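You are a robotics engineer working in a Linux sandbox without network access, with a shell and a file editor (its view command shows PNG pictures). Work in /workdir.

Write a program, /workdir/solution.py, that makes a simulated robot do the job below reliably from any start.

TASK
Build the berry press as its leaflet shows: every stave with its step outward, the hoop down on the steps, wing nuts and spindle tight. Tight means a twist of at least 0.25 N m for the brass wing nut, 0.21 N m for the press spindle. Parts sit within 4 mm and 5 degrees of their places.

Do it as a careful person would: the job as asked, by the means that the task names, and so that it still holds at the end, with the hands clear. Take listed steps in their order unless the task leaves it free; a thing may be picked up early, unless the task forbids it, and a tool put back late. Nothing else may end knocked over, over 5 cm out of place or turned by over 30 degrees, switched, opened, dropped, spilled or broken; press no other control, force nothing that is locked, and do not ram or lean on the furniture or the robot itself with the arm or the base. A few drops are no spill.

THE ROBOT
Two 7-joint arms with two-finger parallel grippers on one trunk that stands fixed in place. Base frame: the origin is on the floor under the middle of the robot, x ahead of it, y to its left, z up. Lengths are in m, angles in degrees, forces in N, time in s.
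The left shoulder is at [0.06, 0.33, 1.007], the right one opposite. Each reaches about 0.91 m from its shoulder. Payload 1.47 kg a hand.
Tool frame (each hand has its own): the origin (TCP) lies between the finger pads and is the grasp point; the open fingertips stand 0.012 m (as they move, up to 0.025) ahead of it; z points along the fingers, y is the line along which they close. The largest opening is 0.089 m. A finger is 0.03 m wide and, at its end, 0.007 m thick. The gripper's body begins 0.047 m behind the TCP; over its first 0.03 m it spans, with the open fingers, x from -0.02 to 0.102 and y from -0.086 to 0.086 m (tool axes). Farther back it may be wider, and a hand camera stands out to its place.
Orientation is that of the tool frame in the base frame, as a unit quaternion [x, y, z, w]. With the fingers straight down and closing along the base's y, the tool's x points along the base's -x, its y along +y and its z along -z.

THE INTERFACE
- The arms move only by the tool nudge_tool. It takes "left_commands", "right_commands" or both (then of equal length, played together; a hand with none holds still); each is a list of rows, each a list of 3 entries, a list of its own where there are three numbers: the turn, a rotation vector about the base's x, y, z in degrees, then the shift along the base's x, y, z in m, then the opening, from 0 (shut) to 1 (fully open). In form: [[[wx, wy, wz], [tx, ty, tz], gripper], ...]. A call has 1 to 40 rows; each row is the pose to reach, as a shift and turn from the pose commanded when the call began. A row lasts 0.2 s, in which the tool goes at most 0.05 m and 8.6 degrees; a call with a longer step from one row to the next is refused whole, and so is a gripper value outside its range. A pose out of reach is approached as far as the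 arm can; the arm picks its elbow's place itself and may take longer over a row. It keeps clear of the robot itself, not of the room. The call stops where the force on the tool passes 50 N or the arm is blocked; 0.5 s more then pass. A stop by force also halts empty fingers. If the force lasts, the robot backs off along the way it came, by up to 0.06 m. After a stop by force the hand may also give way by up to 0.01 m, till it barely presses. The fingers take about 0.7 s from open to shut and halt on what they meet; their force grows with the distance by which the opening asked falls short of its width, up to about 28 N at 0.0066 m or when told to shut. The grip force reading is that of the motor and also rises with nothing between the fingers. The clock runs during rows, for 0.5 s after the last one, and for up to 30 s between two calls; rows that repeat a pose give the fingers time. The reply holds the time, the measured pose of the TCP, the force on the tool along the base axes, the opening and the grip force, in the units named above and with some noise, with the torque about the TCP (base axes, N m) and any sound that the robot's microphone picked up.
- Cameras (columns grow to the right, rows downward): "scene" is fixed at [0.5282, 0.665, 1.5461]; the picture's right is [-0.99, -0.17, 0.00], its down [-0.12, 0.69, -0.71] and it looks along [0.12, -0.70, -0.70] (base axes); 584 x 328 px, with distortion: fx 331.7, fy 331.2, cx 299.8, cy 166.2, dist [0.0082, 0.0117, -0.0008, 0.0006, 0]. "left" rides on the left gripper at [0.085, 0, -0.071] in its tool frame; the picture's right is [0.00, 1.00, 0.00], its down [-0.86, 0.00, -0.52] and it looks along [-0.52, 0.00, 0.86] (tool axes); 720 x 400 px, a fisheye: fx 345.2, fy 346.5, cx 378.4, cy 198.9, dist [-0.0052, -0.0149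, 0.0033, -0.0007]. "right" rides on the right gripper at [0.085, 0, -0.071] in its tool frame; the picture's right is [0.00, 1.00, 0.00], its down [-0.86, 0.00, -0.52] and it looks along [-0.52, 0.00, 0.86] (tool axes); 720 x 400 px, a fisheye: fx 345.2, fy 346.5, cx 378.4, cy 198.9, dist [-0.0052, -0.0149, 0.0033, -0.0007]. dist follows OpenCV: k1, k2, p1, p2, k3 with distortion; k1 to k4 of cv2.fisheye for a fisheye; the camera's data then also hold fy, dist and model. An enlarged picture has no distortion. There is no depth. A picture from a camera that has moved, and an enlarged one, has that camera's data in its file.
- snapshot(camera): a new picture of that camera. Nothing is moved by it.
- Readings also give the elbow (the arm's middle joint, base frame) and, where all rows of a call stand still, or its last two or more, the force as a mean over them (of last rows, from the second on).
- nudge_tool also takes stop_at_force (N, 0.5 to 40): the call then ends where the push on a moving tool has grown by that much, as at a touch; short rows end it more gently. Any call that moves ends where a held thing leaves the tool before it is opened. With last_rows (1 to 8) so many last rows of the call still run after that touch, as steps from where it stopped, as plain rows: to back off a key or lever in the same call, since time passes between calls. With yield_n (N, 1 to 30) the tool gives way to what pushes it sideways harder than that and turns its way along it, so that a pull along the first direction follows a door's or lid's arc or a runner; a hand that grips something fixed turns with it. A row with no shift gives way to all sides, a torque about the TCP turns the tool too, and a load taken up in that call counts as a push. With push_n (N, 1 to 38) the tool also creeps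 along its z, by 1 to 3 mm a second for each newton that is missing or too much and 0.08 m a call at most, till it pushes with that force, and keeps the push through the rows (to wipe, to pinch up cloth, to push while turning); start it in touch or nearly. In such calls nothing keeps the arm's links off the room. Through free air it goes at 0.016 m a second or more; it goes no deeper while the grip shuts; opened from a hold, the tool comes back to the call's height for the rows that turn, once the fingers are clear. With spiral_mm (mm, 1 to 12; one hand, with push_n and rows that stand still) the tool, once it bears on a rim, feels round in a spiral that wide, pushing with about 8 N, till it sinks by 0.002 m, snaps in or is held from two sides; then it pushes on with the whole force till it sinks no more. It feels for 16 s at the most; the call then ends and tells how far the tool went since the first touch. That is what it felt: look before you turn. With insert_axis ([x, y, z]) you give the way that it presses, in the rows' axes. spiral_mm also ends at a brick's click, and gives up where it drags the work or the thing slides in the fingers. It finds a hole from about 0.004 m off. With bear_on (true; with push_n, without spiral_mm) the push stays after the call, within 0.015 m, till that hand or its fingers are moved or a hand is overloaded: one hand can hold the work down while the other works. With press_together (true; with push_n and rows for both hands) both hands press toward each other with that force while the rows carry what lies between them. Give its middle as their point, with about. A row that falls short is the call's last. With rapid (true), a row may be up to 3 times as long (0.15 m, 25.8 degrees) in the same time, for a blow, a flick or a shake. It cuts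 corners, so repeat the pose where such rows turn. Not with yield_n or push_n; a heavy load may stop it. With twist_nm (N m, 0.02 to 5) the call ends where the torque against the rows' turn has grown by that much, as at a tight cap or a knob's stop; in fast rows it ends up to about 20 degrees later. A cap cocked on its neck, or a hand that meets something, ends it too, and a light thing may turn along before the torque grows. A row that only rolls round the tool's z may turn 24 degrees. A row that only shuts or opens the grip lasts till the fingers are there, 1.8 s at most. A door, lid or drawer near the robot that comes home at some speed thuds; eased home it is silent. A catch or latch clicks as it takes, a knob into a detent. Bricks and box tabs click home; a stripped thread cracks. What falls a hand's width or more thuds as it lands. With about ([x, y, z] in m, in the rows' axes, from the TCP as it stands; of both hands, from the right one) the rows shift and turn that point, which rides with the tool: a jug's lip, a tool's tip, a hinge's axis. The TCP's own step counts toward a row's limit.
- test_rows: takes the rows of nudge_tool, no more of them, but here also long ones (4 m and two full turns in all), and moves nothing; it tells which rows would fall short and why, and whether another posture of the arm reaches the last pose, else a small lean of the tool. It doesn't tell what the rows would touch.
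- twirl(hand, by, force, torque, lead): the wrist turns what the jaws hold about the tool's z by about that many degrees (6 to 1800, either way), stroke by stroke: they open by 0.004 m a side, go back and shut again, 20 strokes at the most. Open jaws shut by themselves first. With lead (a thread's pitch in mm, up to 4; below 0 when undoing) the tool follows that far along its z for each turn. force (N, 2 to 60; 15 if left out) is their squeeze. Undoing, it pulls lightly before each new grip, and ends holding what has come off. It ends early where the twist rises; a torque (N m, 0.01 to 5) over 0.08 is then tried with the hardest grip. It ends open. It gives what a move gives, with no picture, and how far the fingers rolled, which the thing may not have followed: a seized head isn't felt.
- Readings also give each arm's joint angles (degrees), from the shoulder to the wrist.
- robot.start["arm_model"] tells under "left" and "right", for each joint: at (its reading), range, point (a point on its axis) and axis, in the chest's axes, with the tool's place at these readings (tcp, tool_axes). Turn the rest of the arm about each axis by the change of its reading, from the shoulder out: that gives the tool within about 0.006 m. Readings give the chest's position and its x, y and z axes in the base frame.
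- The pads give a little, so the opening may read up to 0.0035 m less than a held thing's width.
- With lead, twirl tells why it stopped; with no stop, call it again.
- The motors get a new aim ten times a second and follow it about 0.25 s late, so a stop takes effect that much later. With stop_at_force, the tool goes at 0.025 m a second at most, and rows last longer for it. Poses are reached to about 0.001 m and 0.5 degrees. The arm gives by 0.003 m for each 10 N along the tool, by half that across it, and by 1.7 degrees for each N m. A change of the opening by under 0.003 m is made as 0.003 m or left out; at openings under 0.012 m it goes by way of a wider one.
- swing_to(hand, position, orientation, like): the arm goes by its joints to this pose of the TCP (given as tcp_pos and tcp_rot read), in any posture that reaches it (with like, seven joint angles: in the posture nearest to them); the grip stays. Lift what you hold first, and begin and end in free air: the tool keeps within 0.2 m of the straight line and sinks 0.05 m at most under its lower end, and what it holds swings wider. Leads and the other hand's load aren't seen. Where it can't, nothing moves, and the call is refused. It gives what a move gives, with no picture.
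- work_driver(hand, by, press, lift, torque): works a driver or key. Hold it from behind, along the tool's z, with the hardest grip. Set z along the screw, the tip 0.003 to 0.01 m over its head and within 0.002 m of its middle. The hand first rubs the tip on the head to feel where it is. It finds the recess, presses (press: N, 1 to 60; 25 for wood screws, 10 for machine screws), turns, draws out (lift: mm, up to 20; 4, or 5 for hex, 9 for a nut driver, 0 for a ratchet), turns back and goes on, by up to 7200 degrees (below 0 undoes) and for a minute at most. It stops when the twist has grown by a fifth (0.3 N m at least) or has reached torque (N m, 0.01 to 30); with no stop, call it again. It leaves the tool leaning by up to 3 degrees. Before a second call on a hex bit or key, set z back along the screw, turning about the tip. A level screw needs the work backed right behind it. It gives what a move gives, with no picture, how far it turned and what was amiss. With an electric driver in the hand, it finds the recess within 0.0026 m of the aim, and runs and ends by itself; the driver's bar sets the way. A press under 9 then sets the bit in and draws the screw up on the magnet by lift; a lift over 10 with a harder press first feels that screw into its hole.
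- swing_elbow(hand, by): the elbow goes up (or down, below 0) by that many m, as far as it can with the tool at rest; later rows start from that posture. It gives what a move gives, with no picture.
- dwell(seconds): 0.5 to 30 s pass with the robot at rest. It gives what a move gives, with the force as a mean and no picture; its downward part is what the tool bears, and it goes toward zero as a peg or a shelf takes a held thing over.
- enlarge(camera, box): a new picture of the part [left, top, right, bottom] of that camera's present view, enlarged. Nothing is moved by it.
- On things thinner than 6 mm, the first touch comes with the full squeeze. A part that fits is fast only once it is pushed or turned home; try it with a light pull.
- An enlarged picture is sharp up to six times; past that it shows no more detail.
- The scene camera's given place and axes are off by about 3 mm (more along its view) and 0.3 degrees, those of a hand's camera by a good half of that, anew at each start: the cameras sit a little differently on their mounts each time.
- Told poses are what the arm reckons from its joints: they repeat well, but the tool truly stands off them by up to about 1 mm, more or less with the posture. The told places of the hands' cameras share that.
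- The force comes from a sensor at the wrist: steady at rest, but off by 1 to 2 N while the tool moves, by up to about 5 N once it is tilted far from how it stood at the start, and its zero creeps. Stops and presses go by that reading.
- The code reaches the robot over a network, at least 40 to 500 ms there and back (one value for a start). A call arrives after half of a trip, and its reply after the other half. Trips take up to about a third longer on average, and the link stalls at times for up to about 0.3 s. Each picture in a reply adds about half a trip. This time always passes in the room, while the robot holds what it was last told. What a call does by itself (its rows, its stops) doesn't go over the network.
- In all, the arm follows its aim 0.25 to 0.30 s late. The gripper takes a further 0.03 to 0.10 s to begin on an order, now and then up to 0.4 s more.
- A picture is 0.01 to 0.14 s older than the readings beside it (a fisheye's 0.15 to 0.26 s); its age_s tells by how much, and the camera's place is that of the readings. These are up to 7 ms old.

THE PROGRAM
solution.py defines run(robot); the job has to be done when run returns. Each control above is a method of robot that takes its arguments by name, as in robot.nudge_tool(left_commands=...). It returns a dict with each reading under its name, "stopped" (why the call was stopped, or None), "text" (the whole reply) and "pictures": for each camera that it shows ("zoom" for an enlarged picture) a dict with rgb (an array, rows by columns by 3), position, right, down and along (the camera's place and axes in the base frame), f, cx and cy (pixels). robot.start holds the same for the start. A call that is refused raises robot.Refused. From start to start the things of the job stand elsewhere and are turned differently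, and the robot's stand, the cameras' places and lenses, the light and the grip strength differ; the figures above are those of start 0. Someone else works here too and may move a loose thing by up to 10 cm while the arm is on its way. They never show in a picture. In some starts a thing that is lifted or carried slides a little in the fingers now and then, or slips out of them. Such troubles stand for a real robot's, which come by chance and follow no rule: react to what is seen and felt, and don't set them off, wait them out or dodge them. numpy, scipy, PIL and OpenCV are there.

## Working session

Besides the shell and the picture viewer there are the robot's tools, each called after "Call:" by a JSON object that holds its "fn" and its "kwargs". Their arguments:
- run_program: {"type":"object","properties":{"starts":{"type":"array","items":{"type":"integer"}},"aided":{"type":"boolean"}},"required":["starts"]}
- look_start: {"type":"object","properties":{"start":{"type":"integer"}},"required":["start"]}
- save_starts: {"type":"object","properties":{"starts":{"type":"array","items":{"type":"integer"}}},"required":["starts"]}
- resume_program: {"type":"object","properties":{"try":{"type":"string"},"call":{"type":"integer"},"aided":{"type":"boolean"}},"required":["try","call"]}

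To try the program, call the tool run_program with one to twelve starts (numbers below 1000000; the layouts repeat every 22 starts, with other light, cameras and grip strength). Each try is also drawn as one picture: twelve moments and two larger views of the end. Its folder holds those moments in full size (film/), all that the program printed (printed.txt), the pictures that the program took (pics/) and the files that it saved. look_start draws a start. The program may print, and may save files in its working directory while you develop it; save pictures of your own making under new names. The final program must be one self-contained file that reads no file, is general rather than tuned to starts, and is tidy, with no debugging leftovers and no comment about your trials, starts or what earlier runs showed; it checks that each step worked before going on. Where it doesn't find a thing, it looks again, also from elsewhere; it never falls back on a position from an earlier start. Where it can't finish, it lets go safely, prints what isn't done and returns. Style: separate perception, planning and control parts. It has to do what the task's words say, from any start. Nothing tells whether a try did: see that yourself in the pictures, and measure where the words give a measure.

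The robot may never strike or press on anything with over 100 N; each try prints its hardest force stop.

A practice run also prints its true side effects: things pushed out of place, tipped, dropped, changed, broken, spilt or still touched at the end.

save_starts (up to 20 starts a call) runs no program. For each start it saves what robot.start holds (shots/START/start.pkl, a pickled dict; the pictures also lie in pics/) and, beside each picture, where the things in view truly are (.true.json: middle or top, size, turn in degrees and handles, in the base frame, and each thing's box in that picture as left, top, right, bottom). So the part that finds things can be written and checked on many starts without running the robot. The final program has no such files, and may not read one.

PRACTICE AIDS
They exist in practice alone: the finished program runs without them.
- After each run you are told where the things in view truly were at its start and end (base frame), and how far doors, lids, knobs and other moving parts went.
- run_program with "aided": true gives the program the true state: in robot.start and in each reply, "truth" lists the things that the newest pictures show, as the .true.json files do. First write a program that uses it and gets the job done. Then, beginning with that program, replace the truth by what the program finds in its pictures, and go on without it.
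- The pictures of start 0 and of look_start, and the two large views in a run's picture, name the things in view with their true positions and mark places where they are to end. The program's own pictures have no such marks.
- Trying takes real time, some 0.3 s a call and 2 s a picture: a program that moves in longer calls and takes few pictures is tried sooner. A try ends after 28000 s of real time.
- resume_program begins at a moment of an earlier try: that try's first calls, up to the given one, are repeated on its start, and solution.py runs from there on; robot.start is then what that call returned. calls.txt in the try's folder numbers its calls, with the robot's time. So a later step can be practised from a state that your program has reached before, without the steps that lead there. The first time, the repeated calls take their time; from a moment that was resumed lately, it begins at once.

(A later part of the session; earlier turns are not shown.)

```bash
cd /workdir && cat src/60_job.py
```

```text
# ======================================================================================================================
# The job
# ======================================================================================================================

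class Impasse(Exception):
    """The job cannot be finished."""


class Bench:
    """The two hands, and what is known of the things on the table. `built` has each fitted part's pose in the pan's frame."""

    SURVEY = {"left": [(0.69, 0.36), (0.54, 0.27), (0.69, 0.15), (0.54, 0.05)],
              "right": [(0.54, -0.44), (0.69, -0.36), (0.54, -0.22), (0.69, -0.12)]}
    SECOND_SURVEY = {"left": [(0.6, 0.48), (0.75, 0.27), (0.46, 0.16), (0.62, 0.02)],
                     "right": [(0.62, -0.55), (0.75, -0.42), (0.46, -0.32), (0.75, -0.24), (0.6, -0.08)]}

    def __init__(self, robot):
        readings = dict(robot.start)
        self.hands = [Hand(robot, side, readings) for side in ("left", "right")]
        self.arms = [hand.arm for hand in self.hands]
        self.things, self.built, self.ground = [], {}, None

    def loose(self, kind=None):
        return [thing for thing in self.things if thing not in self.built and kind in (None, thing.kind)]

    @property
    def pan(self):
        return self.loose(PAN)[0]

    def relief(self, *without):
        """The heights of all things but the given ones, and of the hands that hold any of them."""
        busy = [hand.gripper for hand in self.hands if hand.load and hand.load not in without]
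        return Relief(self.ground, [thing for thing in self.things if thing not in without] + busy)

    @staticmethod
    def rest_pose(hand):
        """Tool pose out of the other hand's way, with the camera turned toward the middle of the table."""
        return displaced(tool_pose([0.5, 0.42 * hand.arm.sign, 1.06], 0, 25), -X * 30 * hand.arm.sign, 0)

    @staticmethod
    def overhead(hand, x, y):
        """Tool pose that has the camera high over a spot, or as near to that as the arm gets."""
        pose = tool_pose(Z * 0, 0, 31 + 60 * max(0, 0.69 - x))
        return hand.arm.within_reach(shift([x, y, 1.16] - apply(pose, CAMERA[:3, 3])) @ pose)

    def travel(self, hand, end):
        """Takes a hand over everything to a pose, or to as near above it as is clear; an arm that has flipped over is set right first."""
        relief, points = self.relief(hand.load), hand.points
        ends = [lifted(end, max(0, relief.rise(apply(end, points), margin))) for margin in (5, 2, 1)]
        end = hand.arm.within_reach(next(filter(hand.arm.reaches, ends), ends[0]))
        if apart(hand.pose, end) < 2 * MM and norm(rotation_between(hand.pose, end)) < 1.5 and not hand.tangled:
            return
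        planner = RoutePlanner(relief, hand.arm, points)
        route = None if hand.tangled else planner.best(hand.pose, end, hand.reading("joint angles")[6])
        if route is None:
            hand.move(*planner.way_up(hand.pose), step=0.005, stop_at_force=15)
            hand.untangle()
            route = planner.best(hand.pose, end, hand.reading("joint angles")[6])
        if route is None:
            raise Setback("there is no clear way for the hand")
        roomy, tight = planner.split(route) if hand.load else (route, [])
        if hand.move(*roomy) or apart(hand.pose, roomy[-1]) > 0.012:
            raise Setback("the hand was held up on its way")
        if tight and hand.move(*tight, step=0.005, stop_at_force=7):
            hand.move(roomy[-1], step=0.01)

    def use(self, arm):
        """Gets the other hand out of the way; returns the hand of the arm."""
        for hand in self.hands:
            if hand.arm is not arm and not hand.load:
                self.travel(hand, self.rest_pose(hand))
        return self.hands[self.arms.index(arm)]

    def views_over(self, hand, spots):
        views = []
        hand.width = FULL_OPENING
        for spot in spots:
            if self.ground:
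                self.travel(hand, self.overhead(hand, *spot))
            else:
                hand.move(self.overhead(hand, *spot))
            views.append(hand.look())
        return views

    def survey(self, spots):
        return [view for hand in self.hands if not hand.load for view in self.views_over(self.use(hand.arm), spots[hand.side])]

    def take_stock(self):
        """Calibrates the cameras and finds all parts of the kit."""
        waiting = list(self.hands)
        for hand in self.hands * 2:
            with contextlib.suppress(Setback):
                if hand in waiting:
                    hand.swing(hand.arm.posture(self.overhead(hand, *self.SURVEY[hand.side][0])).joints)
                    waiting.remove(hand)
        views = []
        for hand in self.hands:
            own = self.views_over(hand, self.SURVEY[hand.side])
            hand.move(self.rest_pose(hand))
            hand.mount = camera_mount(own)
            for view in own:
                view.pose = view.told @ hand.mount
            views += own
        self.things = find_kit(views)
        if missing_from(self.things):
            for hand in self.hands:
                views += self.views_over(hand, self.SECOND_SURVEY[hand.side])
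                hand.move(self.rest_pose(hand))
            self.things = find_kit(views)
        if missing_from(self.things):
            raise Impasse("not found: " + ", ".join(kind.name for kind in missing_from(self.things)))
        self.ground = Ground(views, self.things)

    def locate(self, part, place):
        """Finds a part again, first around a place and then all over the table."""
        hand = min((hand for hand in self.hands if not hand.load), key=lambda hand: norm(place - hand.arm.shoulder))
        spots = [(max(place[0] + dx, 0.46), place[1] + dy * hand.arm.sign) for dx, dy in ((-0.1, -0.06), (0.02, 0.07))]
        search = Search(self.views_over(self.use(hand.arm), spots), place - 0.27, place + 0.27, self.ground)
        track(search, self.loose(), self.things, part)
        for spots, enough in ((self.SURVEY, 0.47), (self.SECOND_SURVEY, LEAST_LIKENESS)):
            if part.likeness < enough:
                track(Search(self.survey(spots), *WORK_AREA, self.ground), self.loose(), self.things, part)
        self.follow_pan()
        if part.likeness < LEAST_LIKENESS:
            raise Impasse(f"the {part.kind.name} is not to be found")

    def follow_pan(self):
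        self.pan.pose = levelled(self.pan.pose)
        for part, place in self.built.items():
            part.pose = self.pan.pose @ place

    def register(self, view):
        """Corrects the pose of the press to what a view shows; returns their agreement."""
        before, slack = lifted(self.pan.pose, TABLE - self.pan.pose[2, 3]), (4, 4, 0.5, 0.05, 0.05, 0.7)
        pan, others = self.pan.at(before), [thing for thing in self.things if thing is not self.pan]
        score = fit_pose(pan, [view], others, 4 * MM, slack)
        if score > LEAST_AGREEMENT:
            self.pan.pose = pan.pose
        nudged = [displaced(before, Z * yaw, [x, y, 0]) for x, y, yaw in box(*[np.linspace(-0.012, 0.012, 5)] * 2, (-5, 0, 5))]
        if score < 0.7 and best_fit(pan, nudged, [view], others, slack) > max(score + 0.12, 0.72):
            self.pan.pose = pan.pose
        self.follow_pan()
        return score

    def watch(self, hand):
        """Views of the press from the hand that works at it and, from the side, from the other one."""
        view, other = hand.look(), self.hands[hand is self.hands[0]]
        self.register(view)
        side = other.look(np.vstack([apply(self.pan.pose, PAN.shape.corners), hand.pose[:3, 3]]))
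        side.fingers.append(hand.gripper)
        return [view, side] if align(side, self.pan, self.things) > LEAST_AGREEMENT else [view]

    def measure(self, hand, views):
        """Finds how the load sits in a hand; returns whether that is much as it was thought to be."""
        part, before = hand.load, hand.load.pose
        fit_held(part, hand.pose, hand.opening, views, self.things)
        hand.hold = inverse(hand.pose) @ part.pose
        return norm(apply(part.pose - before, part.shape.corners), axis=1).max() < 5 * MM


class Handler:
    """Takes parts up, puts them down, and recovers from setbacks."""

    ATTEMPTS = 14
    EASY = 6

    def __init__(self, bench):
        self.bench = bench
        self.part = self.origin = None
        self.shunned = []

    def persist(self, step, *arguments):
        """Repeats a step till it reports success; after a setback, the part in question is put down and found again."""
        setback = None
        for _ in range(self.ATTEMPTS):
            try:
                if setback and self.part:
                    self.recover()
                setback = None
                if step(*arguments):
                    self.shunned.clear()
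                    return
            except Setback as error:
                setback = error
                print(f"Setback: {setback}.")
        raise Impasse(setback or "a step did not come off")

    def recover(self):
        for hand in self.bench.hands:
            if hand.load is self.part:
                self.put_aside(hand)
        place = self.part.middle
        if self.origin is not None:
            self.part.pose, self.origin = self.origin, None
        self.bench.locate(self.part, place)

    def plan(self, part, ends, entry, arms=None):
        return GraspPlanner(self.bench.relief(part), arms or self.bench.arms, part.kind, entry).best([part.pose], ends, self.shunned)

    def choose(self, parts, ends, entry):
        """The first of some parts that has an easy transfer, else the one with the least hard, and that transfer."""
        best = parts[0], None
        for part in parts:
            transfer = self.plan(part, ends, entry)
            if transfer and transfer.cost < self.EASY:
                return part, transfer
            if transfer and (best[1] is None or transfer.cost < best[1].cost - 1):
                best = part, transfer
        return best

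    def close_in(self, hand, part, pose, opening=0.0):
        """Takes an open hand to a pose near a part, and makes sure of how that lies."""
        hand.width = max(0.06, opening)
        self.bench.travel(hand, pose)
        if hand.tangled:
            self.bench.travel(hand, pose)
        if refit(part, [hand.look(apply(part.pose, part.shape.corners))], self.bench.things) < LEAST_AGREEMENT + 0.12 * (part.kind is NUT):
            raise Setback(f"the {part.kind.name} is not where it was")

    def sight(self, hand, part, transfer):
        """Takes a close look at a part that is to be grasped; returns the tool pose for that."""
        grasp, planned = transfer.grasp, transfer.start @ transfer.grasp.tool
        self.shunned.append(planned)
        self.close_in(hand, part, planned @ transfer.approach, grasp.opening)
        change, pads = part.pose @ inverse(self.origin), apply(planned, Z * 0.015)
        tool = shift(apply(change, pads)) @ turn(Z * (heading((change @ planned)[:3, 1]) - heading(planned[:3, 1]))) @ shift(-pads) @ planned
        if apart(tool, planned) > 3 * MM or norm(rotation_between(self.origin, part.pose)) > 4:
            room = self.bench.relief(part).clearance(apply(tool, hand_points(grasp.width, grasp.opening)))
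            if not (room and hand.arm.reaches(tool) and is_sound(part.shape, inverse(tool) @ part.pose, grasp.width)):
                self.part = None
                raise Setback(f"the {part.kind.name} needs another grasp")
        part.pose = change @ transfer.start
        return tool

    def grasp(self, part, transfer):
        """Closes a hand on a part; returns that hand. A part that rolls up between the fingers is let settle there first."""
        self.part, self.origin = part, part.pose
        hand, grasp = self.bench.use(transfer.arm), transfer.grasp
        tool = self.sight(hand, part, transfer)
        hand.width = grasp.opening
        before = tool @ transfer.approach
        hand.move_over(before)
        hand.move(before, tool, step=0.005, stop_at_force=7)
        if apart(hand.pose, tool) > 3.5 * MM or not -4.5 * MM < hand.grip(0) - grasp.width < 2 * MM:
            hand.grip(min(grasp.opening, hand.opening + 5 * MM))
            hand.release(grasp.opening, transfer.approach)
            raise Setback(f"the fingers did not get round the {part.kind.name}")
        self.shunned.pop()
        hand.load, hand.grasp = part, grasp
        hand.hold = shift(apply(inverse(hand.pose), tool[:3, 3]) * [1, 0, 1]) @ inverse(tool) @ part.pose
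        return hand

    def take(self, part, transfer):
        """Lifts a part; one that sticks or slides toward the fingertips is set back."""
        hand = self.grasp(part, transfer)
        start, opening = hand.aim, hand.opening
        if hand.move(lifted(start, 0.04), step=0.01) or hand.opening < opening - 3 * MM:
            hand.feel(start, 4)
            hand.release(transfer.grasp.opening, transfer.approach)
            raise Setback(f"the {part.kind.name} did not come along")
        return hand

    def let_go(self, hand, retreat):
        self.origin = None
        hand.release(hand.grasp.opening, retreat)

    def put_down(self, hand, end, retreat):
        self.bench.travel(hand, lifted(end, HOVER) @ inverse(hand.hold))
        if not self.bench.measure(hand, [hand.look()]):
            self.bench.travel(hand, lifted(end, HOVER) @ inverse(hand.hold))
        tool = end @ inverse(hand.hold)
        hand.feel(tool, 4, beyond=0.012)
        self.let_go(hand, retreat)

    def put_aside(self, hand):
        """Leaves the load of a hand on a free spot of the table."""
        self.part, kind = hand.load, hand.load.kind
        relief = self.bench.relief(hand.load)
        planner, grasp = GraspPlanner(relief, [hand.arm], kind, HOVER), hand.grasp._replace(tool=inverse(hand.hold))
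        for drop, rest in itertools.product((0, 0.008, 0.025), [*steady_rests(kind), kind.resting(self.part.pose)]):
            ends = [lifted(pose, drop) @ twin for pose in sum(resting_places(self.part, rest, relief, hand.arm, 8), []) for twin in kind.twins]
            end = planner.best_end(hand.arm, grasp, ends)
            if end is not None:
                return self.put_down(hand, end, shift(-Z * GraspPlanner.VIEWING))
        raise Impasse(f"there is no room to put the {kind.name} down")

    def ferry(self, part, ends, entry):
        """Moves a part that cannot go straight to its place to where it is easier to take."""
        transfer = plan_ferry(self.bench.relief(part), self.bench.arms, part, ends, entry, self.shunned)
        if transfer:
            self.put_down(self.take(part, transfer), transfer.end, transfer.retreat)
        else:
            self.push(part)
        self.bench.locate(part, part.middle)

    def push(self, part):
        """Pushes a part that cannot be grasped where it lies into the open."""
        self.part, self.origin = part, part.pose
        arm = min(self.bench.arms, key=lambda arm: norm(part.middle - arm.shoulder))
        poses = plan_push(self.bench.relief(part), arm, part)
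        if poses is None:
            raise Setback(f"there is no way to take the {part.kind.name}")
        hand, (start, end) = self.bench.use(arm), poses
        self.close_in(hand, part, lifted(start, 0.045))
        self.origin = None
        hand.grip(0)
        if hand.feel(start, 5) < 4 * MM:
            hand.move(lifted(end, (hand.aim - start)[2, 3]), step=0.005, stop_at_force=5)
        hand.move(lifted(hand.aim, 0.035), step=0.01)
        part.pose = shift((end - start)[:3, 3]) @ part.pose


class Assembly:
    """Goes through the steps of the leaflet."""

    def __init__(self, robot):
        self.bench = Bench(robot)
        self.handler = Handler(self.bench)
        self.seats = leaflet_seats()
        self.pulls = 0

    def build(self):
        self.bench.take_stock()
        for step in (self.lift_beam, self.draw_pan_near, self.lay_beam_aside):
            self.handler.persist(step)
        self.seats[:12] = [seat for half in (self.seats[:6], self.seats[6:12]) for seat in sorted(half, key=self.nearness)]
        while self.seats:
            self.handler.persist(self.install, self.seats[0])
            if self.seats[0].kind in THREADS:
                self.handler.persist(self.tighten, self.seats[0], self.handler.part)
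            self.seats.pop(0)

    def withdraw(self):
        """Puts down what is still held and takes both hands clear."""
        for hand in self.bench.hands if self.bench.ground else ():
            with contextlib.suppress(Setback, Impasse):
                if hand.load:
                    self.handler.put_aside(hand)
            with contextlib.suppress(Setback):
                self.bench.travel(hand, self.bench.rest_pose(hand))

    def lift_beam(self):
        """Holds the beam out of the pan's way."""
        beam = self.bench.loose(BEAM)[0]
        for arm in self.bench.arms:
            transfer = self.handler.plan(beam, [beam.pose], 0.06, [arm])
            if transfer:
                hand = self.handler.take(beam, transfer)
                self.bench.travel(hand, tool_pose([0.68, 0.31 * arm.sign, 0.92], 0 if abs(heading(hand.pose[:3, 0])) < 150 else 180))
                break
        return True

    def draw_pan_near(self):
        """Gives the pan a pull toward where the hands reach all of it; returns True once none is needed."""
        bench, pan = self.bench, self.bench.pan
        hand = next(hand for hand in bench.hands[::-1] if not hand.load)
        relief = bench.relief(pan, *(other.load for other in bench.hands))
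        pull = DragPlanner(relief, bench.arms, pan, bench.loose(STAVE)).best(hand.arm)
        if pull is None or self.pulls == 3:
            return True
        transfer, way = pull
        self.handler.grasp(pan, transfer)
        self.pulls += 1
        with contextlib.suppress(Setback):
            hand.drag([pose @ inverse(hand.hold) for pose in way[1:]])
        hand.grasp = hand.grasp._replace(opening=hand.grasp.width + 6 * MM)
        self.handler.let_go(hand, transfer.retreat)
        bench.locate(pan, pan.middle)
        return False

    def lay_beam_aside(self):
        for hand in self.bench.hands:
            if hand.load:
                self.handler.put_aside(self.bench.use(hand.arm))
        return True

    def nearness(self, seat):
        """Within a step of the leaflet the far seats come first, while there is room to lean the hand."""
        return -min(norm((self.bench.pan.pose @ seat.pose)[:2, 3] - arm.shoulder[:2]) for arm in self.bench.arms)

    def candidates(self, seat):
        """The loose parts for a seat, the fittest first: each hand serves the seats on its own side."""
        pan, (left, right) = self.bench.pan, self.bench.arms

        def leftness(point):
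            return norm(point - right.shoulder) - norm(point - left.shoulder)

        def unfitness(part):
            distance = norm((part.middle - pan.pose[:3, 3])[:2])
            return distance > 0.1, (part.middle[1] > pan.pose[1, 3]) != (match.middle[1] > pan.pose[1, 3]), part.pose[2, 2] < 0.9, distance

        parts = sorted(self.bench.loose(seat.kind), key=lambda part: leftness(part.middle))
        places = [leftness((pan.pose @ other.pose)[:3, 3]) for other in self.seats if other.kind is seat.kind]
        match = parts[sum(place < places[0] for place in places)]
        return sorted(parts, key=unfitness)

    def install(self, seat):
        """Brings a part to its seat, or a stage nearer; returns whether it now sits there."""
        bench, handler = self.bench, self.handler
        place, parts = bench.pan.pose @ seat.pose, self.candidates(seat)
        if any(self.accept(seat, part) for part in parts):
            return True
        if seat.kind is HOOP and apart(parts[0].pose, place) < 0.02:
            return self.inspect(self.press_down(parts[0]), seat, parts[0])
        twins = [turn(Z * angle) for angle in range(0, 360, 20)] if seat.kind in THREADS else seat.kind.twins
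        ends, entry = [lifted(place, seat.gap) @ twin for twin in twins], seat.entry - seat.gap + HOVER
        strayed = norm((parts[0].middle - bench.pan.pose[:3, 3])[:2]) < 0.1
        part, transfer = handler.choose(parts[:1 if strayed else 4], ends, entry)
        if transfer is None:
            handler.ferry(part, ends, entry)
            return False
        hand = handler.take(part, transfer)
        handler.shunned.append(transfer.end @ transfer.grasp.tool)
        end = frame(transfer.end[:3, 3], (handler.shunned[-1] @ hand.hold)[:3, 1], Z) if seat.kind in THREADS else transfer.end
        self.insert(hand, seat, inverse(bench.pan.pose) @ end, entry)
        handler.let_go(hand, transfer.retreat)
        return self.inspect(hand, seat, part)

    def insert(self, hand, seat, place, entry):
        """Lowers the load of a hand from the height `entry` to a place in the pan's frame."""
        bench = self.bench
        for _ in range(4):
            bench.travel(hand, lifted(bench.pan.pose @ place, entry) @ inverse(hand.hold))
            if not bench.measure(hand, bench.watch(hand)):
                continue
            tool, beyond = bench.pan.pose @ place @ inverse(hand.hold), 5 * MM * (seat.gap < 0.01)
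            if bench.relief(hand.load).rise(apply(tool, hand.gripper.shape.skin), 0) > 3 * MM:
                break
            for _ in range(2):
                if hand.feel(tool, 5, beyond) < 3.5 * MM:
                    return
                sank = hand.wiggle_in()
                if (hand.pose - tool)[2, 3] < 3.5 * MM:
                    return
                if not sank:
                    break
                tool = lifted(hand.pose, (tool - hand.pose)[2, 3])
            hand.move(lifted(hand.pose, entry - (hand.pose - tool)[2, 3]), step=0.008)
        raise Setback(f"{seat.name} did not go in")

    def inspect(self, hand, seat, part):
        """Looks how a part that was let go over its seat has settled; returns True if it sits there."""
        bench, views = self.bench, self.bench.watch(hand)
        if fit_seated(part, bench.pan.pose @ seat.pose, seat.gap + 0.008, views, bench.things) < LEAST_AGREEMENT or not self.accept(seat, part):
            raise Setback(f"{seat.name} is not seen in its place")
        return True

    def accept(self, seat, part):
        """Counts a part as built in if it sits in its seat, or on its thread. The beam then serves as a landmark with the pan."""
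        bench = self.bench
        if not sits(part, bench.pan.pose @ seat.pose, seat.gap + 3 * MM if seat.kind in THREADS else 0):
            return False
        self.handler.part, bench.built[part] = part, inverse(bench.pan.pose) @ part.pose
        if seat.kind is BEAM:
            bench.things.remove(part)
            bench.pan.shape = bench.pan.shape.joined(part.shape, seat.pose[:3, 3])
        return True

    def press_down(self, hoop):
        """Presses with shut fingers on the high side of a hoop that has stuck on the staves; returns the hand."""
        self.handler.part = hoop
        rim = max(apply(hoop.pose, circle(0.0775, 0.016)), key=lambda point: point[2])
        poses = [frame(rim + Z * fingertip(0), sign * (rim - hoop.middle), -Z) for sign in (1, -1)]
        arm, tool = easiest(self.bench.arms, poses)
        hand = self.bench.use(arm)
        hand.grip(0)
        self.bench.travel(hand, lifted(tool, HOVER))
        hand.feel(tool, 15, beyond=0.03)
        hand.move(lifted(hand.aim, 0.06), step=0.02)
        hand.grip(0.06)
        return hand

    def tighten(self, seat, part):
        """Screws a part down from above; returns whether it ended tight on its seat."""
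        bench, thread = self.bench, THREADS[seat.kind]
        width, span = seat.kind.grips[0].width, np.ptp(part.shape.corners[:, 0])
        stance = tool_pose(Z * (3.5 * MM + fingertip(width)))
        arm, tool = easiest(bench.arms, [levelled(part.pose) @ twin @ stance for twin in seat.kind.twins])
        hand = bench.use(arm)
        hand.width = span + 10 * MM
        bench.travel(hand, arm.leaned_into_reach(lifted(tool, 0.05), 0.05))
        self.inspect(hand, seat, part)
        place = bench.pan.pose @ seat.pose
        tool = min((levelled(part.pose) @ twin @ stance for twin in seat.kind.twins), key=lambda pose: norm(pose - hand.pose))
        hand.move(lifted(tool, 0.024))
        if hand.feel(tool, 7) > 3.5 * MM:
            raise Setback(f"the fingers did not get round {seat.name}")
        tight = hand.screw(thread, (place @ stance)[2, 3])
        hand.move(lifted(hand.aim, 0.024), arm.leaned_into_reach(lifted(hand.aim, 0.05), 0.05), step=0.02)
        return self.inspect(hand, seat, part) and tight and sits(part, bench.pan.pose @ seat.pose)


def run(robot):
    assembly = Assembly(robot)
    try:
        assembly.build()
        print("The berry press is built.")
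    except (Setback, Impasse) as reason:
        print(f"Stopped, because {reason}. Not done: {', '.join(seat.name for seat in assembly.seats)}.")
    finally:
        assembly.withdraw()
```

```bash
cd /workdir && cat tmp/g3.py && ls runs | tail -30 && ls runs/026_start86 | head -30 && cat dev/keep.sh && cat dev/trace.py
```

```text
exec(open('dev/dv.py').read())
ims=[]
for run in sys.argv[1:]:
    vs=runviews(run,0,20); th,g0,hs=state(run,20); P=Ground.PATCH; g=Ground(vs,th)
    kit=np.zeros(P.size,np.uint8)
    for t in th: kit[P.cells(t.middle)]=1
    kit=g._filled(cv2.convexHull(cv2.findNonZero(kit))); S=np.zeros((*P.size,3)); N=np.zeros(P.size)
    for v in vs:
        vis=P.flattened(v,v.clear*v.beside(th,9),TABLE)>0; hues=P.flattened(v,cv2.blur(cv2.merge(v.hues()),(5,5)),TABLE)
        S+=vis[...,None]*(hues-np.median(hues[vis&kit],0)); N+=vis
    S/=np.maximum(N,1)[...,None]
    n,lab=cv2.connectedComponents((np.abs(g0.heights-TABLE-.025)<1e-4).astype(np.uint8))
    for k in range(1,n):
        m=lab==k
        if m.sum()>8: print(run,P.points(0)[m].mean(0)[:2].round(2),m.sum(),'light',np.percentile(S[m][:,0],[50,95]).round(2),'hue',np.percentile(np.hypot(*S[m][:,1:].T),[50,95]).round(2),'kept',(g.heights[m]>TABLE+.01).mean().round(1))
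    ims.append(topmap(th,g,.45,run,lo=(.44,-.75)))
sheet(ims,4)
022_start75
022_start77
022_start79
022_start81
022_start82
023_start103
023_start70
023_start71
023_start72
023_start73
023_start74
023_start76
023_start88
023_start97
024_start73
024_start74
024_start82
025_start101
025_start110
025_start78
025_start80
025_start83
025_start84
025_start85
025_start86
025_start87
026_start103
026_start110
026_start76
026_start86
calls.txt
film
film.png
kept
log.txt
o022_refit.jpg
o029_refit.jpg
o046_track.jpg
o048_refit.jpg
o061_track.jpg
o064_held.jpg
pics
printed.txt
s020.pkl
s027.pkl
s061.pkl
s068.pkl
solution.py
#!/bin/bash
# keep.sh RUNPREFIX: moves the pictures out of pics/, which a restart wipes
for d in /workdir/runs/$1*; do [ -d $d/pics ] && mkdir -p $d/kept && cp $d/pics/*zoom.* $d/kept/; done
for d in /workdir/runs/$1*; do echo "== ${d##*/}"; grep -h "^!!" $d/log.txt | cut -c10-130; done
import pickle,time,traceback,os,builtins
def _f(a,n=1): return ' '.join('%.*f'%(n,x) for x in np.ravel(a))
def _p(p): return '(%s y%.1f t%.1f)'%(_f(p[:3,3]*1000),heading(p[:3,0]),min(angle_between(p[:3,2],Z),angle_between(p[:3,2],-Z)))
_N=[0,0,0]; _T0=time.time(); _LOG=open('log.txt','w'); A=[None]
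def log(*a): builtins.print(*a,file=_LOG,flush=True)
def print(*a):
    log('!! PRINT',_N[0],*a)
    if A[0].bench.ground: save('print')
_call=Hand.call
def call(self,control,**a):
    old=self.readings.get('truth'); r=_call(self,control,**a); _N[0]+=1
    if control=='enlarge' and _N[2]: self.readings['truth']=(old or [])+(r.get('truth') or [])
    _N[2]=control=='enlarge'
    o={k:v for k,v in a.items() if 'commands' not in k and k not in('hand','camera','position','orientation','like','insert_axis')}
    n=len(a.get(self.side+'_commands',[])); E=''
    if n and not r['stopped'] and set(o)<={'stop_at_force'}:
        w,t,_=a[self.side+'_commands'][-1]; e=(self.pose-displaced(self.aim,w,t))[:3,3]*1000
        if norm(e)>2: E='e '+_f(e)
        if norm(e)>3.5 and norm(self.reading('ft_force'))<6: E+=' SHORT J '+_f(self.reading('joint angles'),0)
    if control=='enlarge': log('#%d look'%_N[0],self.side[0],a['box'])
    else: log('#%d t%.0f'%(_N[0],r['t']),control[:5],self.side[0],n,o or '',_p(self.pose),'F',_f(self.reading('ft_force')),'M',_f(self.reading('moment'),2),'w%.1f'%(self.reading('opening')*1000),'j7 %.0f'%self.reading('joint angles')[6],E+(' TANGLED '+_f(self.reading('joint angles'),0))*bool(self.tangled),(r['stopped'] or '').split('): ')[-1][:45])
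    txt=' | '.join(l for l in r['text'].split('\n') if l.strip() and not l.startswith(('left_','right_','chest','t:','stopped in','truth')) and 'joints allow' not in l and 'mean' not in l)
    if txt and control!='enlarge': log('   TEXT',txt[:400])
    return r
Hand.call=call
def overlay(view,things,others):
    im=view.rgb[:,:,::-1].copy()
    for t in things:
        for u in view.project(apply(t.pose,t.shape.points[view.edges_of(t,others)])): cv2.circle(im,tuple(np.round(u*16).astype(int)),14,(0,255,0),-1,cv2.LINE_AA,4)
    return im
def truth_of(t):
    tr=[x for x in A[0].bench.hands[0].readings.get('truth') or [] if t.kind.name in x['name']]
    if not tr: return ''
    x=min(tr,key=lambda x:norm(t.middle-x['centre']))
    return 'TRUTH d '+_f((t.middle-x['centre'])*1000)+' dyaw %.1f tilt %s'%(wrapped(heading(t.pose[:3,0])-x.get('yaw',0),t.kind.period or 1e-3),x.get('tilt'))
def traced(f,name,which,view):
    def g(*a,**k):
        t=which(a); before=t.pose; r=f(*a,**k); v=view(a)
        if _N[1]: return r
        log('   ',name,t.kind.name,_p(t.pose),'moved',_f((t.middle-apply(before,t.shape.middle))*1000),'rot',_f(rotation_between(before,t.pose)),'score %.2f'%r,_f([agreement(t,[w],A[0].bench.things) for w in v],2)*(len(v)>1),truth_of(t))
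        cv2.imwrite('o%03d_%s.jpg'%(_N[0],name),np.hstack([overlay(w,[t]+[A[0].bench.pan]*(k>0),A[0].bench.things) for k,w in enumerate(v)]),[1,80]); return r
    return g
refit=traced(refit,'refit',lambda a:a[0],lambda a:a[1]); fit_held=traced(fit_held,'held',lambda a:a[0],lambda a:a[3]); fit_seated=traced(fit_seated,'seated',lambda a:a[0],lambda a:a[3])
Bench.register=traced(Bench.register,'register',lambda a:a[0].pan,lambda a:[a[1]])
_align=align
def align(v,t,o):
    b=v.pose; r=_align(v,t,o); log('    align pan moved',_f((apply(b@inverse(v.pose),t.middle)-t.middle)*1000),'rot',_f(rotation_between(v.pose,b),2),'score %.2f'%r); return r
_track=track
def track(search,movable,things,wanted):
    old={t:t.middle for t in movable}; _N[1]=1; r=_track(search,movable,things,wanted); _N[1]=0
    for t in movable:
        if t is wanted or norm(t.middle-old[t])>.004: log('    TRACK',t.kind.name,'*'*(t is wanted),_p(t.pose),'moved',_f((t.middle-old[t])*1000),'like %.2f'%t.likeness,truth_of(t))
    cv2.imwrite('o%03d_track.jpg'%_N[0],np.hstack([overlay(v,movable,things) for v in search.views[:2]]),[1,80]); return r
KINDS={k.name:k for k in (PAN,STAVE,RACK,HOOP,PLATE,TUBE,BOARD,BEAM,NUT,SPINDLE)}
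def save(tag=''):
    b=A[0].bench
    pickle.dump(([(t.kind.name,t.pose,t in b.built) for t in b.things],b.ground.inland.astype(np.float16),b.ground.heights.astype(np.float32),[(h.mount,h.width,b.things.index(h.load) if h.load else None,h.hold) for h in b.hands]),open('s%03d.pkl'%_N[0],'wb'))
    if tag!='print': log('== SAVE',_N[0],tag,'real %.0f cpu %.0f'%(time.time()-_T0,time.process_time()))
def restore(b,blob,n):
    import base64,zlib
    th,inl,h,hs=pickle.loads(zlib.decompress(base64.b85decode(blob))); b.ground=Ground.__new__(Ground); b.ground.inland,b.ground.heights=inl.astype(float),h
    b.things=[Thing(KINDS[k],p) for k,p,_ in th]; b.built={t:inverse(th[0][1])@t.pose for t,x in zip(b.things,th) if x[2]}
    for hand,(m,w,l,ho) in zip(b.hands,hs): hand.mount,hand.width,hand.load,hand.hold=m,w,None if l is None else b.things[l],ho
    _N[0]=n
    if not b.loose(BEAM): b.pan.shape=PAN.shape.joined(BEAM.shape,Z*.129)
_persist=Handler.persist
def persist(self,step,*a):
    if step.__name__=='lift_beam':
        save('survey'); log('FOUND',[(t.kind.name,_p(t.pose),round(t.likeness,2)) for t in self.bench.things if t.kind is not STAVE],'staves',_f([t.likeness for t in self.bench.loose(STAVE)],2))
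    if 'STATE' in globals() and self.bench.built and not a: return
    _persist(self,step,*a); save(step.__name__+' '+(a[0].name if a else ''))
Handler.persist=persist
_init=Assembly.__init__
def init(self,robot):
    _init(self,robot); A[0]=self
    if 'STATE' in globals(): self.bench.take_stock=lambda:restore(self.bench,*STATE)
    if 'FIRST' in globals(): self.seats=self.seats[FIRST:]
Assembly.__init__=init
_run=run
def run(robot):
    try: _run(robot)
    except Exception: log('!! '+traceback.format_exc())
    builtins.print(' '*3000)
```

```bash
cd /workdir && cat src/50_control.py
```

```text
# ======================================================================================================================
# Control
# ======================================================================================================================

FULL_OPENING = 88.8 * MM
CAMERA = frame([0.085, 0, -0.071], [-0.856, 0, -0.517], [-0.517, 0, 0.856])


class Setback(Exception):
    """A step did not work out."""


class Hand:
    """One arm with its gripper and camera. `load` is the thing it holds, `hold` that thing's pose in the tool frame."""

    WIND_LIMIT = 175

    def __init__(self, robot, side, readings):
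        self.robot, self.side, self.readings = robot, side, readings
        self.arm = Arm(side, readings["chest position"])
        self.lens = robot.start["pictures"].get(side) or dict(rgb=np.zeros((400, 720)), f=345.2, cx=378.4, cy=198.9)  # RESUME
        self.mount = np.eye(4)
        self.width = FULL_OPENING
        self.load = self.hold = self.grasp = None
        self.aim = self.pose

    def reading(self, name):
        return np.array(self.readings[f"{self.side}_{name}"])

    @property
    def pose(self):
        return shift(self.reading("tcp_pos")) @ turn(Rotation.from_quat(self.reading("tcp_rot")).as_rotvec(degrees=True))

    @property
    def opening(self):
        return float(self.reading("opening"))

    @property
    def wind(self):
        """How far the last joint stands turned in the sense of tightening."""
        return -self.arm.sign * self.reading("joint angles")[6]

    @property
    def tangled(self):
        """Whether the shoulder, the elbow or the wrist has flipped over."""
        first, _, third, elbow, twist, _, _ = self.reading("joint angles")
        return max(abs(first), abs(third), abs(twist)) > 130 or elbow < Arm.STRAIGHT + 3

    @property
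    def gripper(self):
        return Thing(None, self.pose, gripper_shape(int(np.clip(round(self.opening / MM), 1, 89))))

    @property
    def points(self):
        """Points on the gripper and its load, in the tool frame."""
        own = hand_points(round(self.opening, 3), round(max(self.width, self.opening), 3))
        return np.vstack([own, load_points(self.load.shape, self.hold)]) if self.load else own

    def call(self, control, **arguments):
        try:
            reply = getattr(self.robot, control)(**arguments)
        except self.robot.Refused as refusal:
            raise Setback(f"the robot refused a move: {refusal}") from refusal
        self.readings.update(reply)
        if self.load:
            self.load.pose = self.pose @ self.hold
        return reply

    def play(self, poses, **options):
        """Goes through the poses, a row for each; returns why the call was stopped, if it was."""
        grip = float(np.clip(self.width / FULL_OPENING, 0, 1))
        rows = [[rotation_between(self.aim, pose).tolist(), (pose - self.aim)[:3, 3].tolist(), grip] for pose in poses]
        stopped = self.call("nudge_tool", **{f"{self.side}_commands": rows}, **options)["stopped"]
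        miss = (self.pose - poses[-1])[:3, 3]
        if stopped or options.keys() & {"yield_n", "push_n"} or norm(miss) > 2 * MM or norm(rotation_between(self.pose, poses[-1])) > 1.5:
            self.aim = self.pose
        else:
            self.aim = shift(miss * 0.4 * (not options and apart(self.aim, poses[-1]) > 0.02)) @ poses[-1]
        if self.load and (self.opening < 1.5 * MM or "left the tool" in (stopped or "")):
            name, self.load = self.load.kind.name, None
            raise Setback(f"the {name} slipped out of the fingers")
        return stopped

    def move(self, *targets, step=0.045, **options):
        """Goes straight from target to target and comes to rest; returns why it stopped short, if it did."""
        if not self.arm.reaches(targets[-1]):
            raise Setback("the arm does not reach that far")
        poses = [pose for pair in zip([self.aim, *targets], targets) for pose in interpolate(*pair, step)]
        count = next((k for k, pose in enumerate(poses[:38]) if norm(rotation_between(self.aim, pose)) > 170), 38)
        if count >= len(poses):
            return self.play(poses + poses[-1:], **options)
        stopped = self.play(poses[:count] + poses[count - 1:count], **options)
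        if stopped or apart(self.pose, poses[count - 1]) > 0.02:
            return stopped or "it fell short"
        return self.move(*poses[count:], step=step, **options)

    def move_over(self, target):
        """Goes straight over a pose at its present height; where it does not reach that high, it feels its way lower."""
        level = lifted(target, max(0, (self.aim - target)[2, 3]))
        if self.arm.reaches(level):
            self.move(level)
        else:
            self.move(next(filter(self.arm.reaches, interpolate(level, target, 0.01)), target), step=0.004, stop_at_force=5)

    def feel(self, target, force, beyond=0.0):
        """Comes slowly down on a pose, and `beyond` it, till it touches; returns how high above the pose the tool stands."""
        self.move_over(target)
        self.move(lifted(target, -beyond), step=0.004, stop_at_force=force)
        return (self.pose - target)[2, 3]

    def grip(self, width):
        """Sets the opening; returns what it then reads."""
        self.width = width
        self.play([self.aim] * 2)
        return self.opening

    def release(self, opening, retreat):
        """Lets go and backs off; where a finger catches, it goes back and tries with less of an opening."""
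        start, held, self.load = self.aim, min(opening, self.opening), None
        for width in (opening, (opening + held) / 2):
            self.grip(width)
            if not self.move(start @ retreat, step=0.005, stop_at_force=10):
                return
            self.move(start, step=0.005)
        raise Setback("the fingers did not come clear")

    def wiggle_in(self):
        """Feels round for the hole under the load; returns whether it sank."""
        return self.play([self.aim] * 3, push_n=8, spiral_mm=4, insert_axis=[0, 0, -1]) is not None

    def drag(self, poses):
        """Takes a heavy load along the table in stages, after each of which the hand stops lifting or pressing it."""
        borne, sag = self.reading("ft_force")[2], 0.0
        for stage in filter(len, np.split(np.array(poses), [1, 2, 3, 5, 9, 15, 23])):
            sag += 0.6 * MM * (self.reading("ft_force")[2] - borne)
            if self.move(*(lifted(pose, sag) for pose in stage), step=0.005):
                break
            sag = 0.0
        self.play([self.aim] * 6, yield_n=2)

    def roll(self, angle, step=23, rise=0.0, **options):
        parts = np.linspace(0, angle, int(abs(angle) / step) + 2)[0 if rise else 1:]
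        return self.play([lifted(self.aim, rise) @ turn(Z * part) for part in parts], **options)

    def screw(self, thread, lowest):
        """Runs down the screw that stands between the open fingers, a turn at a time; returns whether it came tight.

        The fingers follow it down to the height `lowest`, and end open.
        """
        opening, place = self.width, self.aim[:3, 3].copy()
        for _ in range(round((place[2] - lowest) / thread.pitch) + 6):
            self.roll(-180 * max(0, (self.wind + self.WIND_LIMIT + 22) // 180), rise=4 * MM)
            self.aim = self.pose
            self.move(frame(place, self.pose[:3, 1], -Z))
            if self.grip(0) < 15 * MM:
                self.grip(opening)
                break
            start = self.wind
            stopped = self.roll(1.03 * (self.WIND_LIMIT - start), 23 if place[2] - lowest > 2 * thread.pitch else 12, push_n=4, twist_nm=0.15)
            place[2] = max(lowest, place[2] - thread.pitch * (self.wind - start) / 360)
            tight = stopped and self.wrench(1.6 * thread.twist)
            self.grip(opening)
            if tight:
                return True
        return False

    def wrench(self, twist):
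        """Turns on by small steps; returns whether the twist was reached."""
        for _ in range(20):
            if self.wind >= self.WIND_LIMIT:
                break
            self.roll(3)
            if self.reading("moment")[2] >= twist:
                return True
        return False

    def swing(self, joints):
        pose = self.arm.pose(joints)
        self.call("swing_to", hand=self.side, position=pose[:3, 3].tolist(), like=[float(angle) for angle in joints],
                  orientation=Rotation.from_matrix(pose[:3, :3]).as_quat().tolist())
        self.aim = self.pose

    def untangle(self):
        """Takes the arm by its joints, with the fingers swung up and ahead on the way, to its usual posture."""
        for joints in np.linspace(self.reading("joint angles"), [0, 0, 0, 100, 0, 10, 0], 6)[1:]:
            self.swing(joints)
        self.swing([0, 5, 0, 85, 0, 75, 0])

    def look(self, points=None):
        """An enlarged picture of the given points, or of as much as the camera shows."""
        height, width = self.lens["rgb"].shape[:2]
        middle, half = np.array([self.lens["cx"], self.lens["cy"]]), height // 2
        if points is not None:
            local = apply(inverse(self.pose @ CAMERA), points)
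            pixels = middle + unit(local[:, :2]) * self.lens["f"] * np.arccos(unit(local)[:, 2:])
            middle, half = (pixels.min(0) + pixels.max(0)) / 2, int(np.clip(np.ptp(pixels, axis=0).max() / 2 + 30, 100, half))
        column, row = np.clip(middle, half, [width - half, height - half]).astype(int).tolist()
        reply = self.call("enlarge", camera=self.side, box=[column - half, row - half, column + half, row + half])
        return View(reply["pictures"]["zoom"], self.mount, [self.gripper])
```

```bash
cd /workdir && export OMP_NUM_THREADS=1 && python tmp/g3.py 026_start86 026_start110 026_start103 026_start76 025_start78 025_start80 025_start83 025_start84 2>&1 | tail -40; cat dev/dv.py | head -60
```

```text
026_start86 [ 0.61 -0.44] 158 light [0.29 0.37] hue [0.4  0.45] kept 1.0
026_start86 [ 0.72 -0.43] 138 light [0.63 0.73] hue [0.31 0.62] kept 1.0
026_start86 [0.93 0.16] 449 light [0.55 0.72] hue [0.26 0.29] kept 1.0
026_start86 [ 0.96 -0.62] 233 light [0.68 0.71] hue [0.28 0.28] kept 1.0
026_start110 [ 0.67 -0.7 ] 1571 light [0.43 0.47] hue [0.07 0.08] kept 0.0
026_start110 [ 0.61 -0.54] 172 light [0.25 0.36] hue [0.42 0.46] kept 1.0
026_start110 [ 0.72 -0.53] 160 light [0.59 0.66] hue [0.3  0.57] kept 1.0
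026_start110 [0.91 0.03] 451 light [0.47 0.6 ] hue [0.28 0.3 ] kept 1.0
026_start110 [ 0.96 -0.68] 148 light [0.6  0.66] hue [0.33 0.33] kept 1.0
026_start103 [ 0.67 -0.7 ] 1589 light [0.4  0.45] hue [0.07 0.07] kept 0.0
026_start103 [ 0.61 -0.54] 177 light [0.24 0.36] hue [0.39 0.43] kept 1.0
026_start103 [ 0.72 -0.53] 165 light [0.54 0.58] hue [0.3  0.52] kept 1.0
026_start103 [0.92 0.01] 432 light [0.5  0.53] hue [0.27 0.29] kept 1.0
026_start103 [ 0.96 -0.68] 160 light [0.55 0.57] hue [0.31 0.32] kept 1.0
026_start76 [ 0.67 -0.7 ] 1586 light [0.44 0.46] hue [0.07 0.1 ] kept 0.0
026_start76 [ 0.61 -0.54] 171 light [0.25 0.33] hue [0.39 0.46] kept 1.0
026_start76 [ 0.72 -0.53] 163 light [0.49 0.53] hue [0.29 0.58] kept 1.0
026_start76 [0.92 0.13] 400 light [0.53 0.58] hue [0.28 0.28] kept 1.0
026_start76 [ 0.96 -0.68] 168 light [0.52 0.53] hue [0.3 0.3] kept 1.0
026_start76 [ 0.99 -0.07] 10 light [0.44 0.53] hue [0.23 0.24] kept 1.0
025_start78 [ 0.69 -0.68] 2744 light [0. 0.] hue [0. 0.] kept 0.0
025_start78 [ 0.61 -0.49] 157 light [0. 0.] hue [0. 0.] kept 0.0
025_start78 [ 0.72 -0.48] 150 light [0. 0.] hue [0. 0.] kept 0.0
025_start78 [0.91 0.09] 503 light [0. 0.] hue [0. 0.] kept 0.0
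025_start78 [ 0.96 -0.65] 196 light [0. 0.] hue [0. 0.] kept 0.0
025_start80 [ 0.67 -0.7 ] 1640 light [0. 0.] hue [0. 0.] kept 0.0
025_start80 [ 0.63 -0.52] 194 light [0. 0.] hue [0. 0.] kept 0.0
025_start80 [ 0.72 -0.53] 167 light [0. 0.] hue [0. 0.] kept 0.0
025_start80 [ 0.94 -0.01] 420 light [0. 0.] hue [0. 0.] kept 0.0
025_start80 [ 0.96 -0.67] 157 light [0. 0.] hue [0. 0.] kept 0.0
025_start83 [ 0.7  -0.66] 3890 light [0. 0.] hue [0. 0.] kept 0.0
025_start83 [ 0.61 -0.44] 153 light [0. 0.] hue [0. 0.] kept 0.0
025_start83 [ 0.72 -0.43] 147 light [0. 0.] hue [0. 0.] kept 0.0
025_start83 [ 0.94 -0.02] 445 light [0. 0.] hue [0. 0.] kept 0.0
025_start83 [ 0.96 -0.62] 258 light [0. 0.] hue [0. 0.] kept 0.0
025_start84 [ 0.7  -0.66] 3792 light [0. 0.] hue [0. 0.] kept 0.0
025_start84 [ 0.61 -0.44] 139 light [0. 0.] hue [0. 0.] kept 0.0
025_start84 [ 0.72 -0.43] 133 light [0. 0.] hue [0. 0.] kept 0.0
025_start84 [0.93 0.04] 513 light [0. 0.] hue [0. 0.] kept 0.0
025_start84 [ 0.96 -0.62] 257 light [0. 0.] hue [0. 0.] kept 0.0
import json,glob,cv2,numpy as np,inspect,sys,time
for f in sorted(glob.glob('/workdir/src/[1-4]*.py')): exec(compile(open(f).read(),f,'exec'))
def pic(f):
    f=f.replace('.png',''); j=json.load(open(f+'.json')); j={k:(np.array(v) if isinstance(v,list) else v) for k,v in j.items()}
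    j['rgb']=cv2.imread(f+'.png')[:,:,::-1].copy(); return j
def mnt(c): return shift(c[:3])@turn(np.degrees(c[3:6]))
def draw(view,things,s=1,others=None,crop=False):
    im=cv2.resize(view.rgb[:,:,::-1].copy(),None,fx=s,fy=s,interpolation=cv2.INTER_CUBIC)
    for t in things:
        i=view.edges_of(t,things if others is None else others)
        for u in view.project(apply(t.pose,t.shape.points[i])):
            cv2.circle(im,tuple(np.round(((u+.5)*s-.5)*16).astype(int)),14,(0,255,0),-1,cv2.LINE_AA,4)
    return im
def sheet(ims,cols,out='/workdir/tmp/m.png'):
    H=max(i.shape[0] for i in ims);W=max(i.shape[1] for i in ims)
    M=np.zeros(((len(ims)+cols-1)//cols*H,cols*W,3),np.uint8)
    for k,i in enumerate(ims): M[k//cols*H:k//cols*H+i.shape[0],k%cols*W:k%cols*W+i.shape[1]]=i
    cv2.imwrite(out,M)
def show(p): return np.round(p[:3,3]*1000,1).tolist(),round(float(heading(p[:3,0])),1),np.round(p[:3,2],4).tolist()
def fit_dims(make,names,items,widths=(1.0,.6,.35,.25),mount=None,posefree=(1,1,1,1,1,1),extra=False,fixed={}):
    """items: list of (pose, views, others). Fits shape dims (+poses, +camera mount)."""
    from scipy.spatial import cKDTree
    cover=Shape._cover; Shape._cover=lambda s,x:None
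    par={n:inspect.signature(make).parameters[n].default for n in names}; par.update(fixed)
    poses=[i[0] for i in items]; ex=np.zeros(3)
    for w in widths:
      for it in range(2):
        sh=make(**par); alt=[make(**{**par,n:par[n]+.05}) for n in names]
        J=[];r=[];W=[]
        for k,(p0,views,others) in enumerate(items):
            th=Thing(None,poses[k],sh)
            for m in match_edges(th,views,others,2.5*w*MM):
                miss,tr=m.misses(th.pose,w*MM); P,G=m.gradient(th.pose)
                cols=[]
                for a in alt:
                    d,i=cKDTree(a.points).query(m.points); dp=a.points[i]-m.points
                    dp-=(dp*a.tangents[i]).sum(1)[:,None]*a.tangents[i]; dp[norm(dp,axis=1)>.15*MM]=0
                    cols.append(((dp@th.pose[:3,:3].T)*G).sum(1)/(.05*MM))
                Jp=np.zeros((len(P),6*len(items))); Jp[:,6*k:6*k+6]=np.hstack([G,np.cross(P-th.pose[:3,3],G)*10])*posefree
                Rc=m.view.pose[:3,:3]
                Jc=-np.hstack([G@Rc,np.cross(P-m.view.eye,G)@Rc*3])*(mount is not None)
                Je=np.c_[m.across/m.scale*1000,((m.view.project(P)-m.view.centre)*m.across).sum(1)/m.scale*3]*extra
                J.append(np.hstack([np.array(cols).T.reshape(len(P),-1),Jp,Jc,Je]));r.append(miss);W.append(tr)
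        J=np.vstack(J);r=np.concatenate(r);W=np.concatenate(W)
        d=np.linalg.solve(J.T*W@J+np.eye(J.shape[1])*.02,J.T*W@r)
        for n,x in zip(names,d): par[n]+=x/MM
        d=d[len(names):]
        for k in range(len(items)): poses[k]=displaced(poses[k],np.degrees(d[6*k+3:6*k+6]*10),d[6*k:6*k+3])
        if mount is not None:
            mount=mount@shift(d[-9:-6])@turn(np.degrees(d[-6:-3]*3)); ex+=d[-3:]*[1000,1000,3]
            for v in {id(v):v for i in items for v in i[1]}.values(): v.pose=v.told@mount; v.centre=v.centre+d[-3:-1]*1000; v.focal*=1+3*d[-1]
    print(make.__name__,{k:round(float(v),2) for k,v in par.items()},'trust %.2f rms %.3f'%(W.mean(),np.sqrt((W*r*r).sum()/W.sum())/MM),ex if extra else '')
    for p in poses[:3]: print('  ',show(p))
    Shape._cover=cover
    return sh,poses,mount
def fk(a,q):
    q=np.array(q,float); q[::2]*=-a.sign
    R3=(turn(Z*q[0])@turn(Y*q[1])@turn(Z*q[2]))[:3,:3];R4=R3@turn(Y*q[3])[:3,:3];R6=R4@(turn(Z*q[4])@turn(Y*q[5]))[:3,:3]
    T=shift(a.shoulder+R3@a.UPPER+R4@a.FORE+R6@a.HAND);T[:3,:3]=R6@turn(Z*(q[6]+180))[:3,:3];return T
CAMERA = frame([0.085, 0, -0.071], [-0.856, 0, -0.517], [-0.517, 0, 0.856])
```

```bash
cd /workdir && export OMP_NUM_THREADS=1 && python tmp/g3.py 025_start86 026_start86 026_start110 025_start83 2>&1 | tail -40
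```

```text
025_start86 [0.52 0.06] 62 light [0. 0.] hue [0. 0.] kept 0.0
025_start86 [ 0.7  -0.66] 3923 light [0. 0.] hue [0. 0.] kept 0.0
025_start86 [ 0.61 -0.44] 157 light [0. 0.] hue [0. 0.] kept 0.0
025_start86 [ 0.72 -0.43] 137 light [0. 0.] hue [0. 0.] kept 0.0
025_start86 [0.93 0.16] 436 light [0. 0.] hue [0. 0.] kept 0.0
025_start86 [ 0.96 -0.63] 251 light [0. 0.] hue [0. 0.] kept 0.0
026_start86 [0.52 0.06] 56 light [0.31 0.33] hue [0.05 0.06] kept 0.0
026_start86 [0.52 0.11] 17 light [0.29 0.31] hue [0.05 0.05] kept 0.0
026_start86 [ 0.7  -0.66] 3924 light [0.41 0.45] hue [0.07 0.08] kept 0.0
026_start86 [ 0.61 -0.44] 158 light [0.29 0.37] hue [0.4  0.45] kept 1.0
026_start86 [ 0.72 -0.43] 138 light [0.63 0.73] hue [0.31 0.62] kept 1.0
026_start86 [0.93 0.16] 449 light [0.55 0.72] hue [0.26 0.29] kept 1.0
026_start86 [ 0.96 -0.62] 233 light [0.68 0.71] hue [0.28 0.28] kept 1.0
026_start110 [ 0.67 -0.7 ] 1571 light [0.43 0.47] hue [0.07 0.08] kept 0.0
026_start110 [ 0.61 -0.54] 172 light [0.25 0.36] hue [0.42 0.46] kept 1.0
026_start110 [ 0.72 -0.53] 160 light [0.59 0.66] hue [0.3  0.57] kept 1.0
026_start110 [0.91 0.03] 451 light [0.47 0.6 ] hue [0.28 0.3 ] kept 1.0
026_start110 [ 0.96 -0.68] 148 light [0.6  0.66] hue [0.33 0.33] kept 1.0
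025_start83 [ 0.7  -0.66] 3890 light [0. 0.] hue [0. 0.] kept 0.0
025_start83 [ 0.61 -0.44] 153 light [0. 0.] hue [0. 0.] kept 0.0
025_start83 [ 0.72 -0.43] 147 light [0. 0.] hue [0. 0.] kept 0.0
025_start83 [ 0.94 -0.02] 445 light [0. 0.] hue [0. 0.] kept 0.0
025_start83 [ 0.96 -0.62] 258 light [0. 0.] hue [0. 0.] kept 0.0
```

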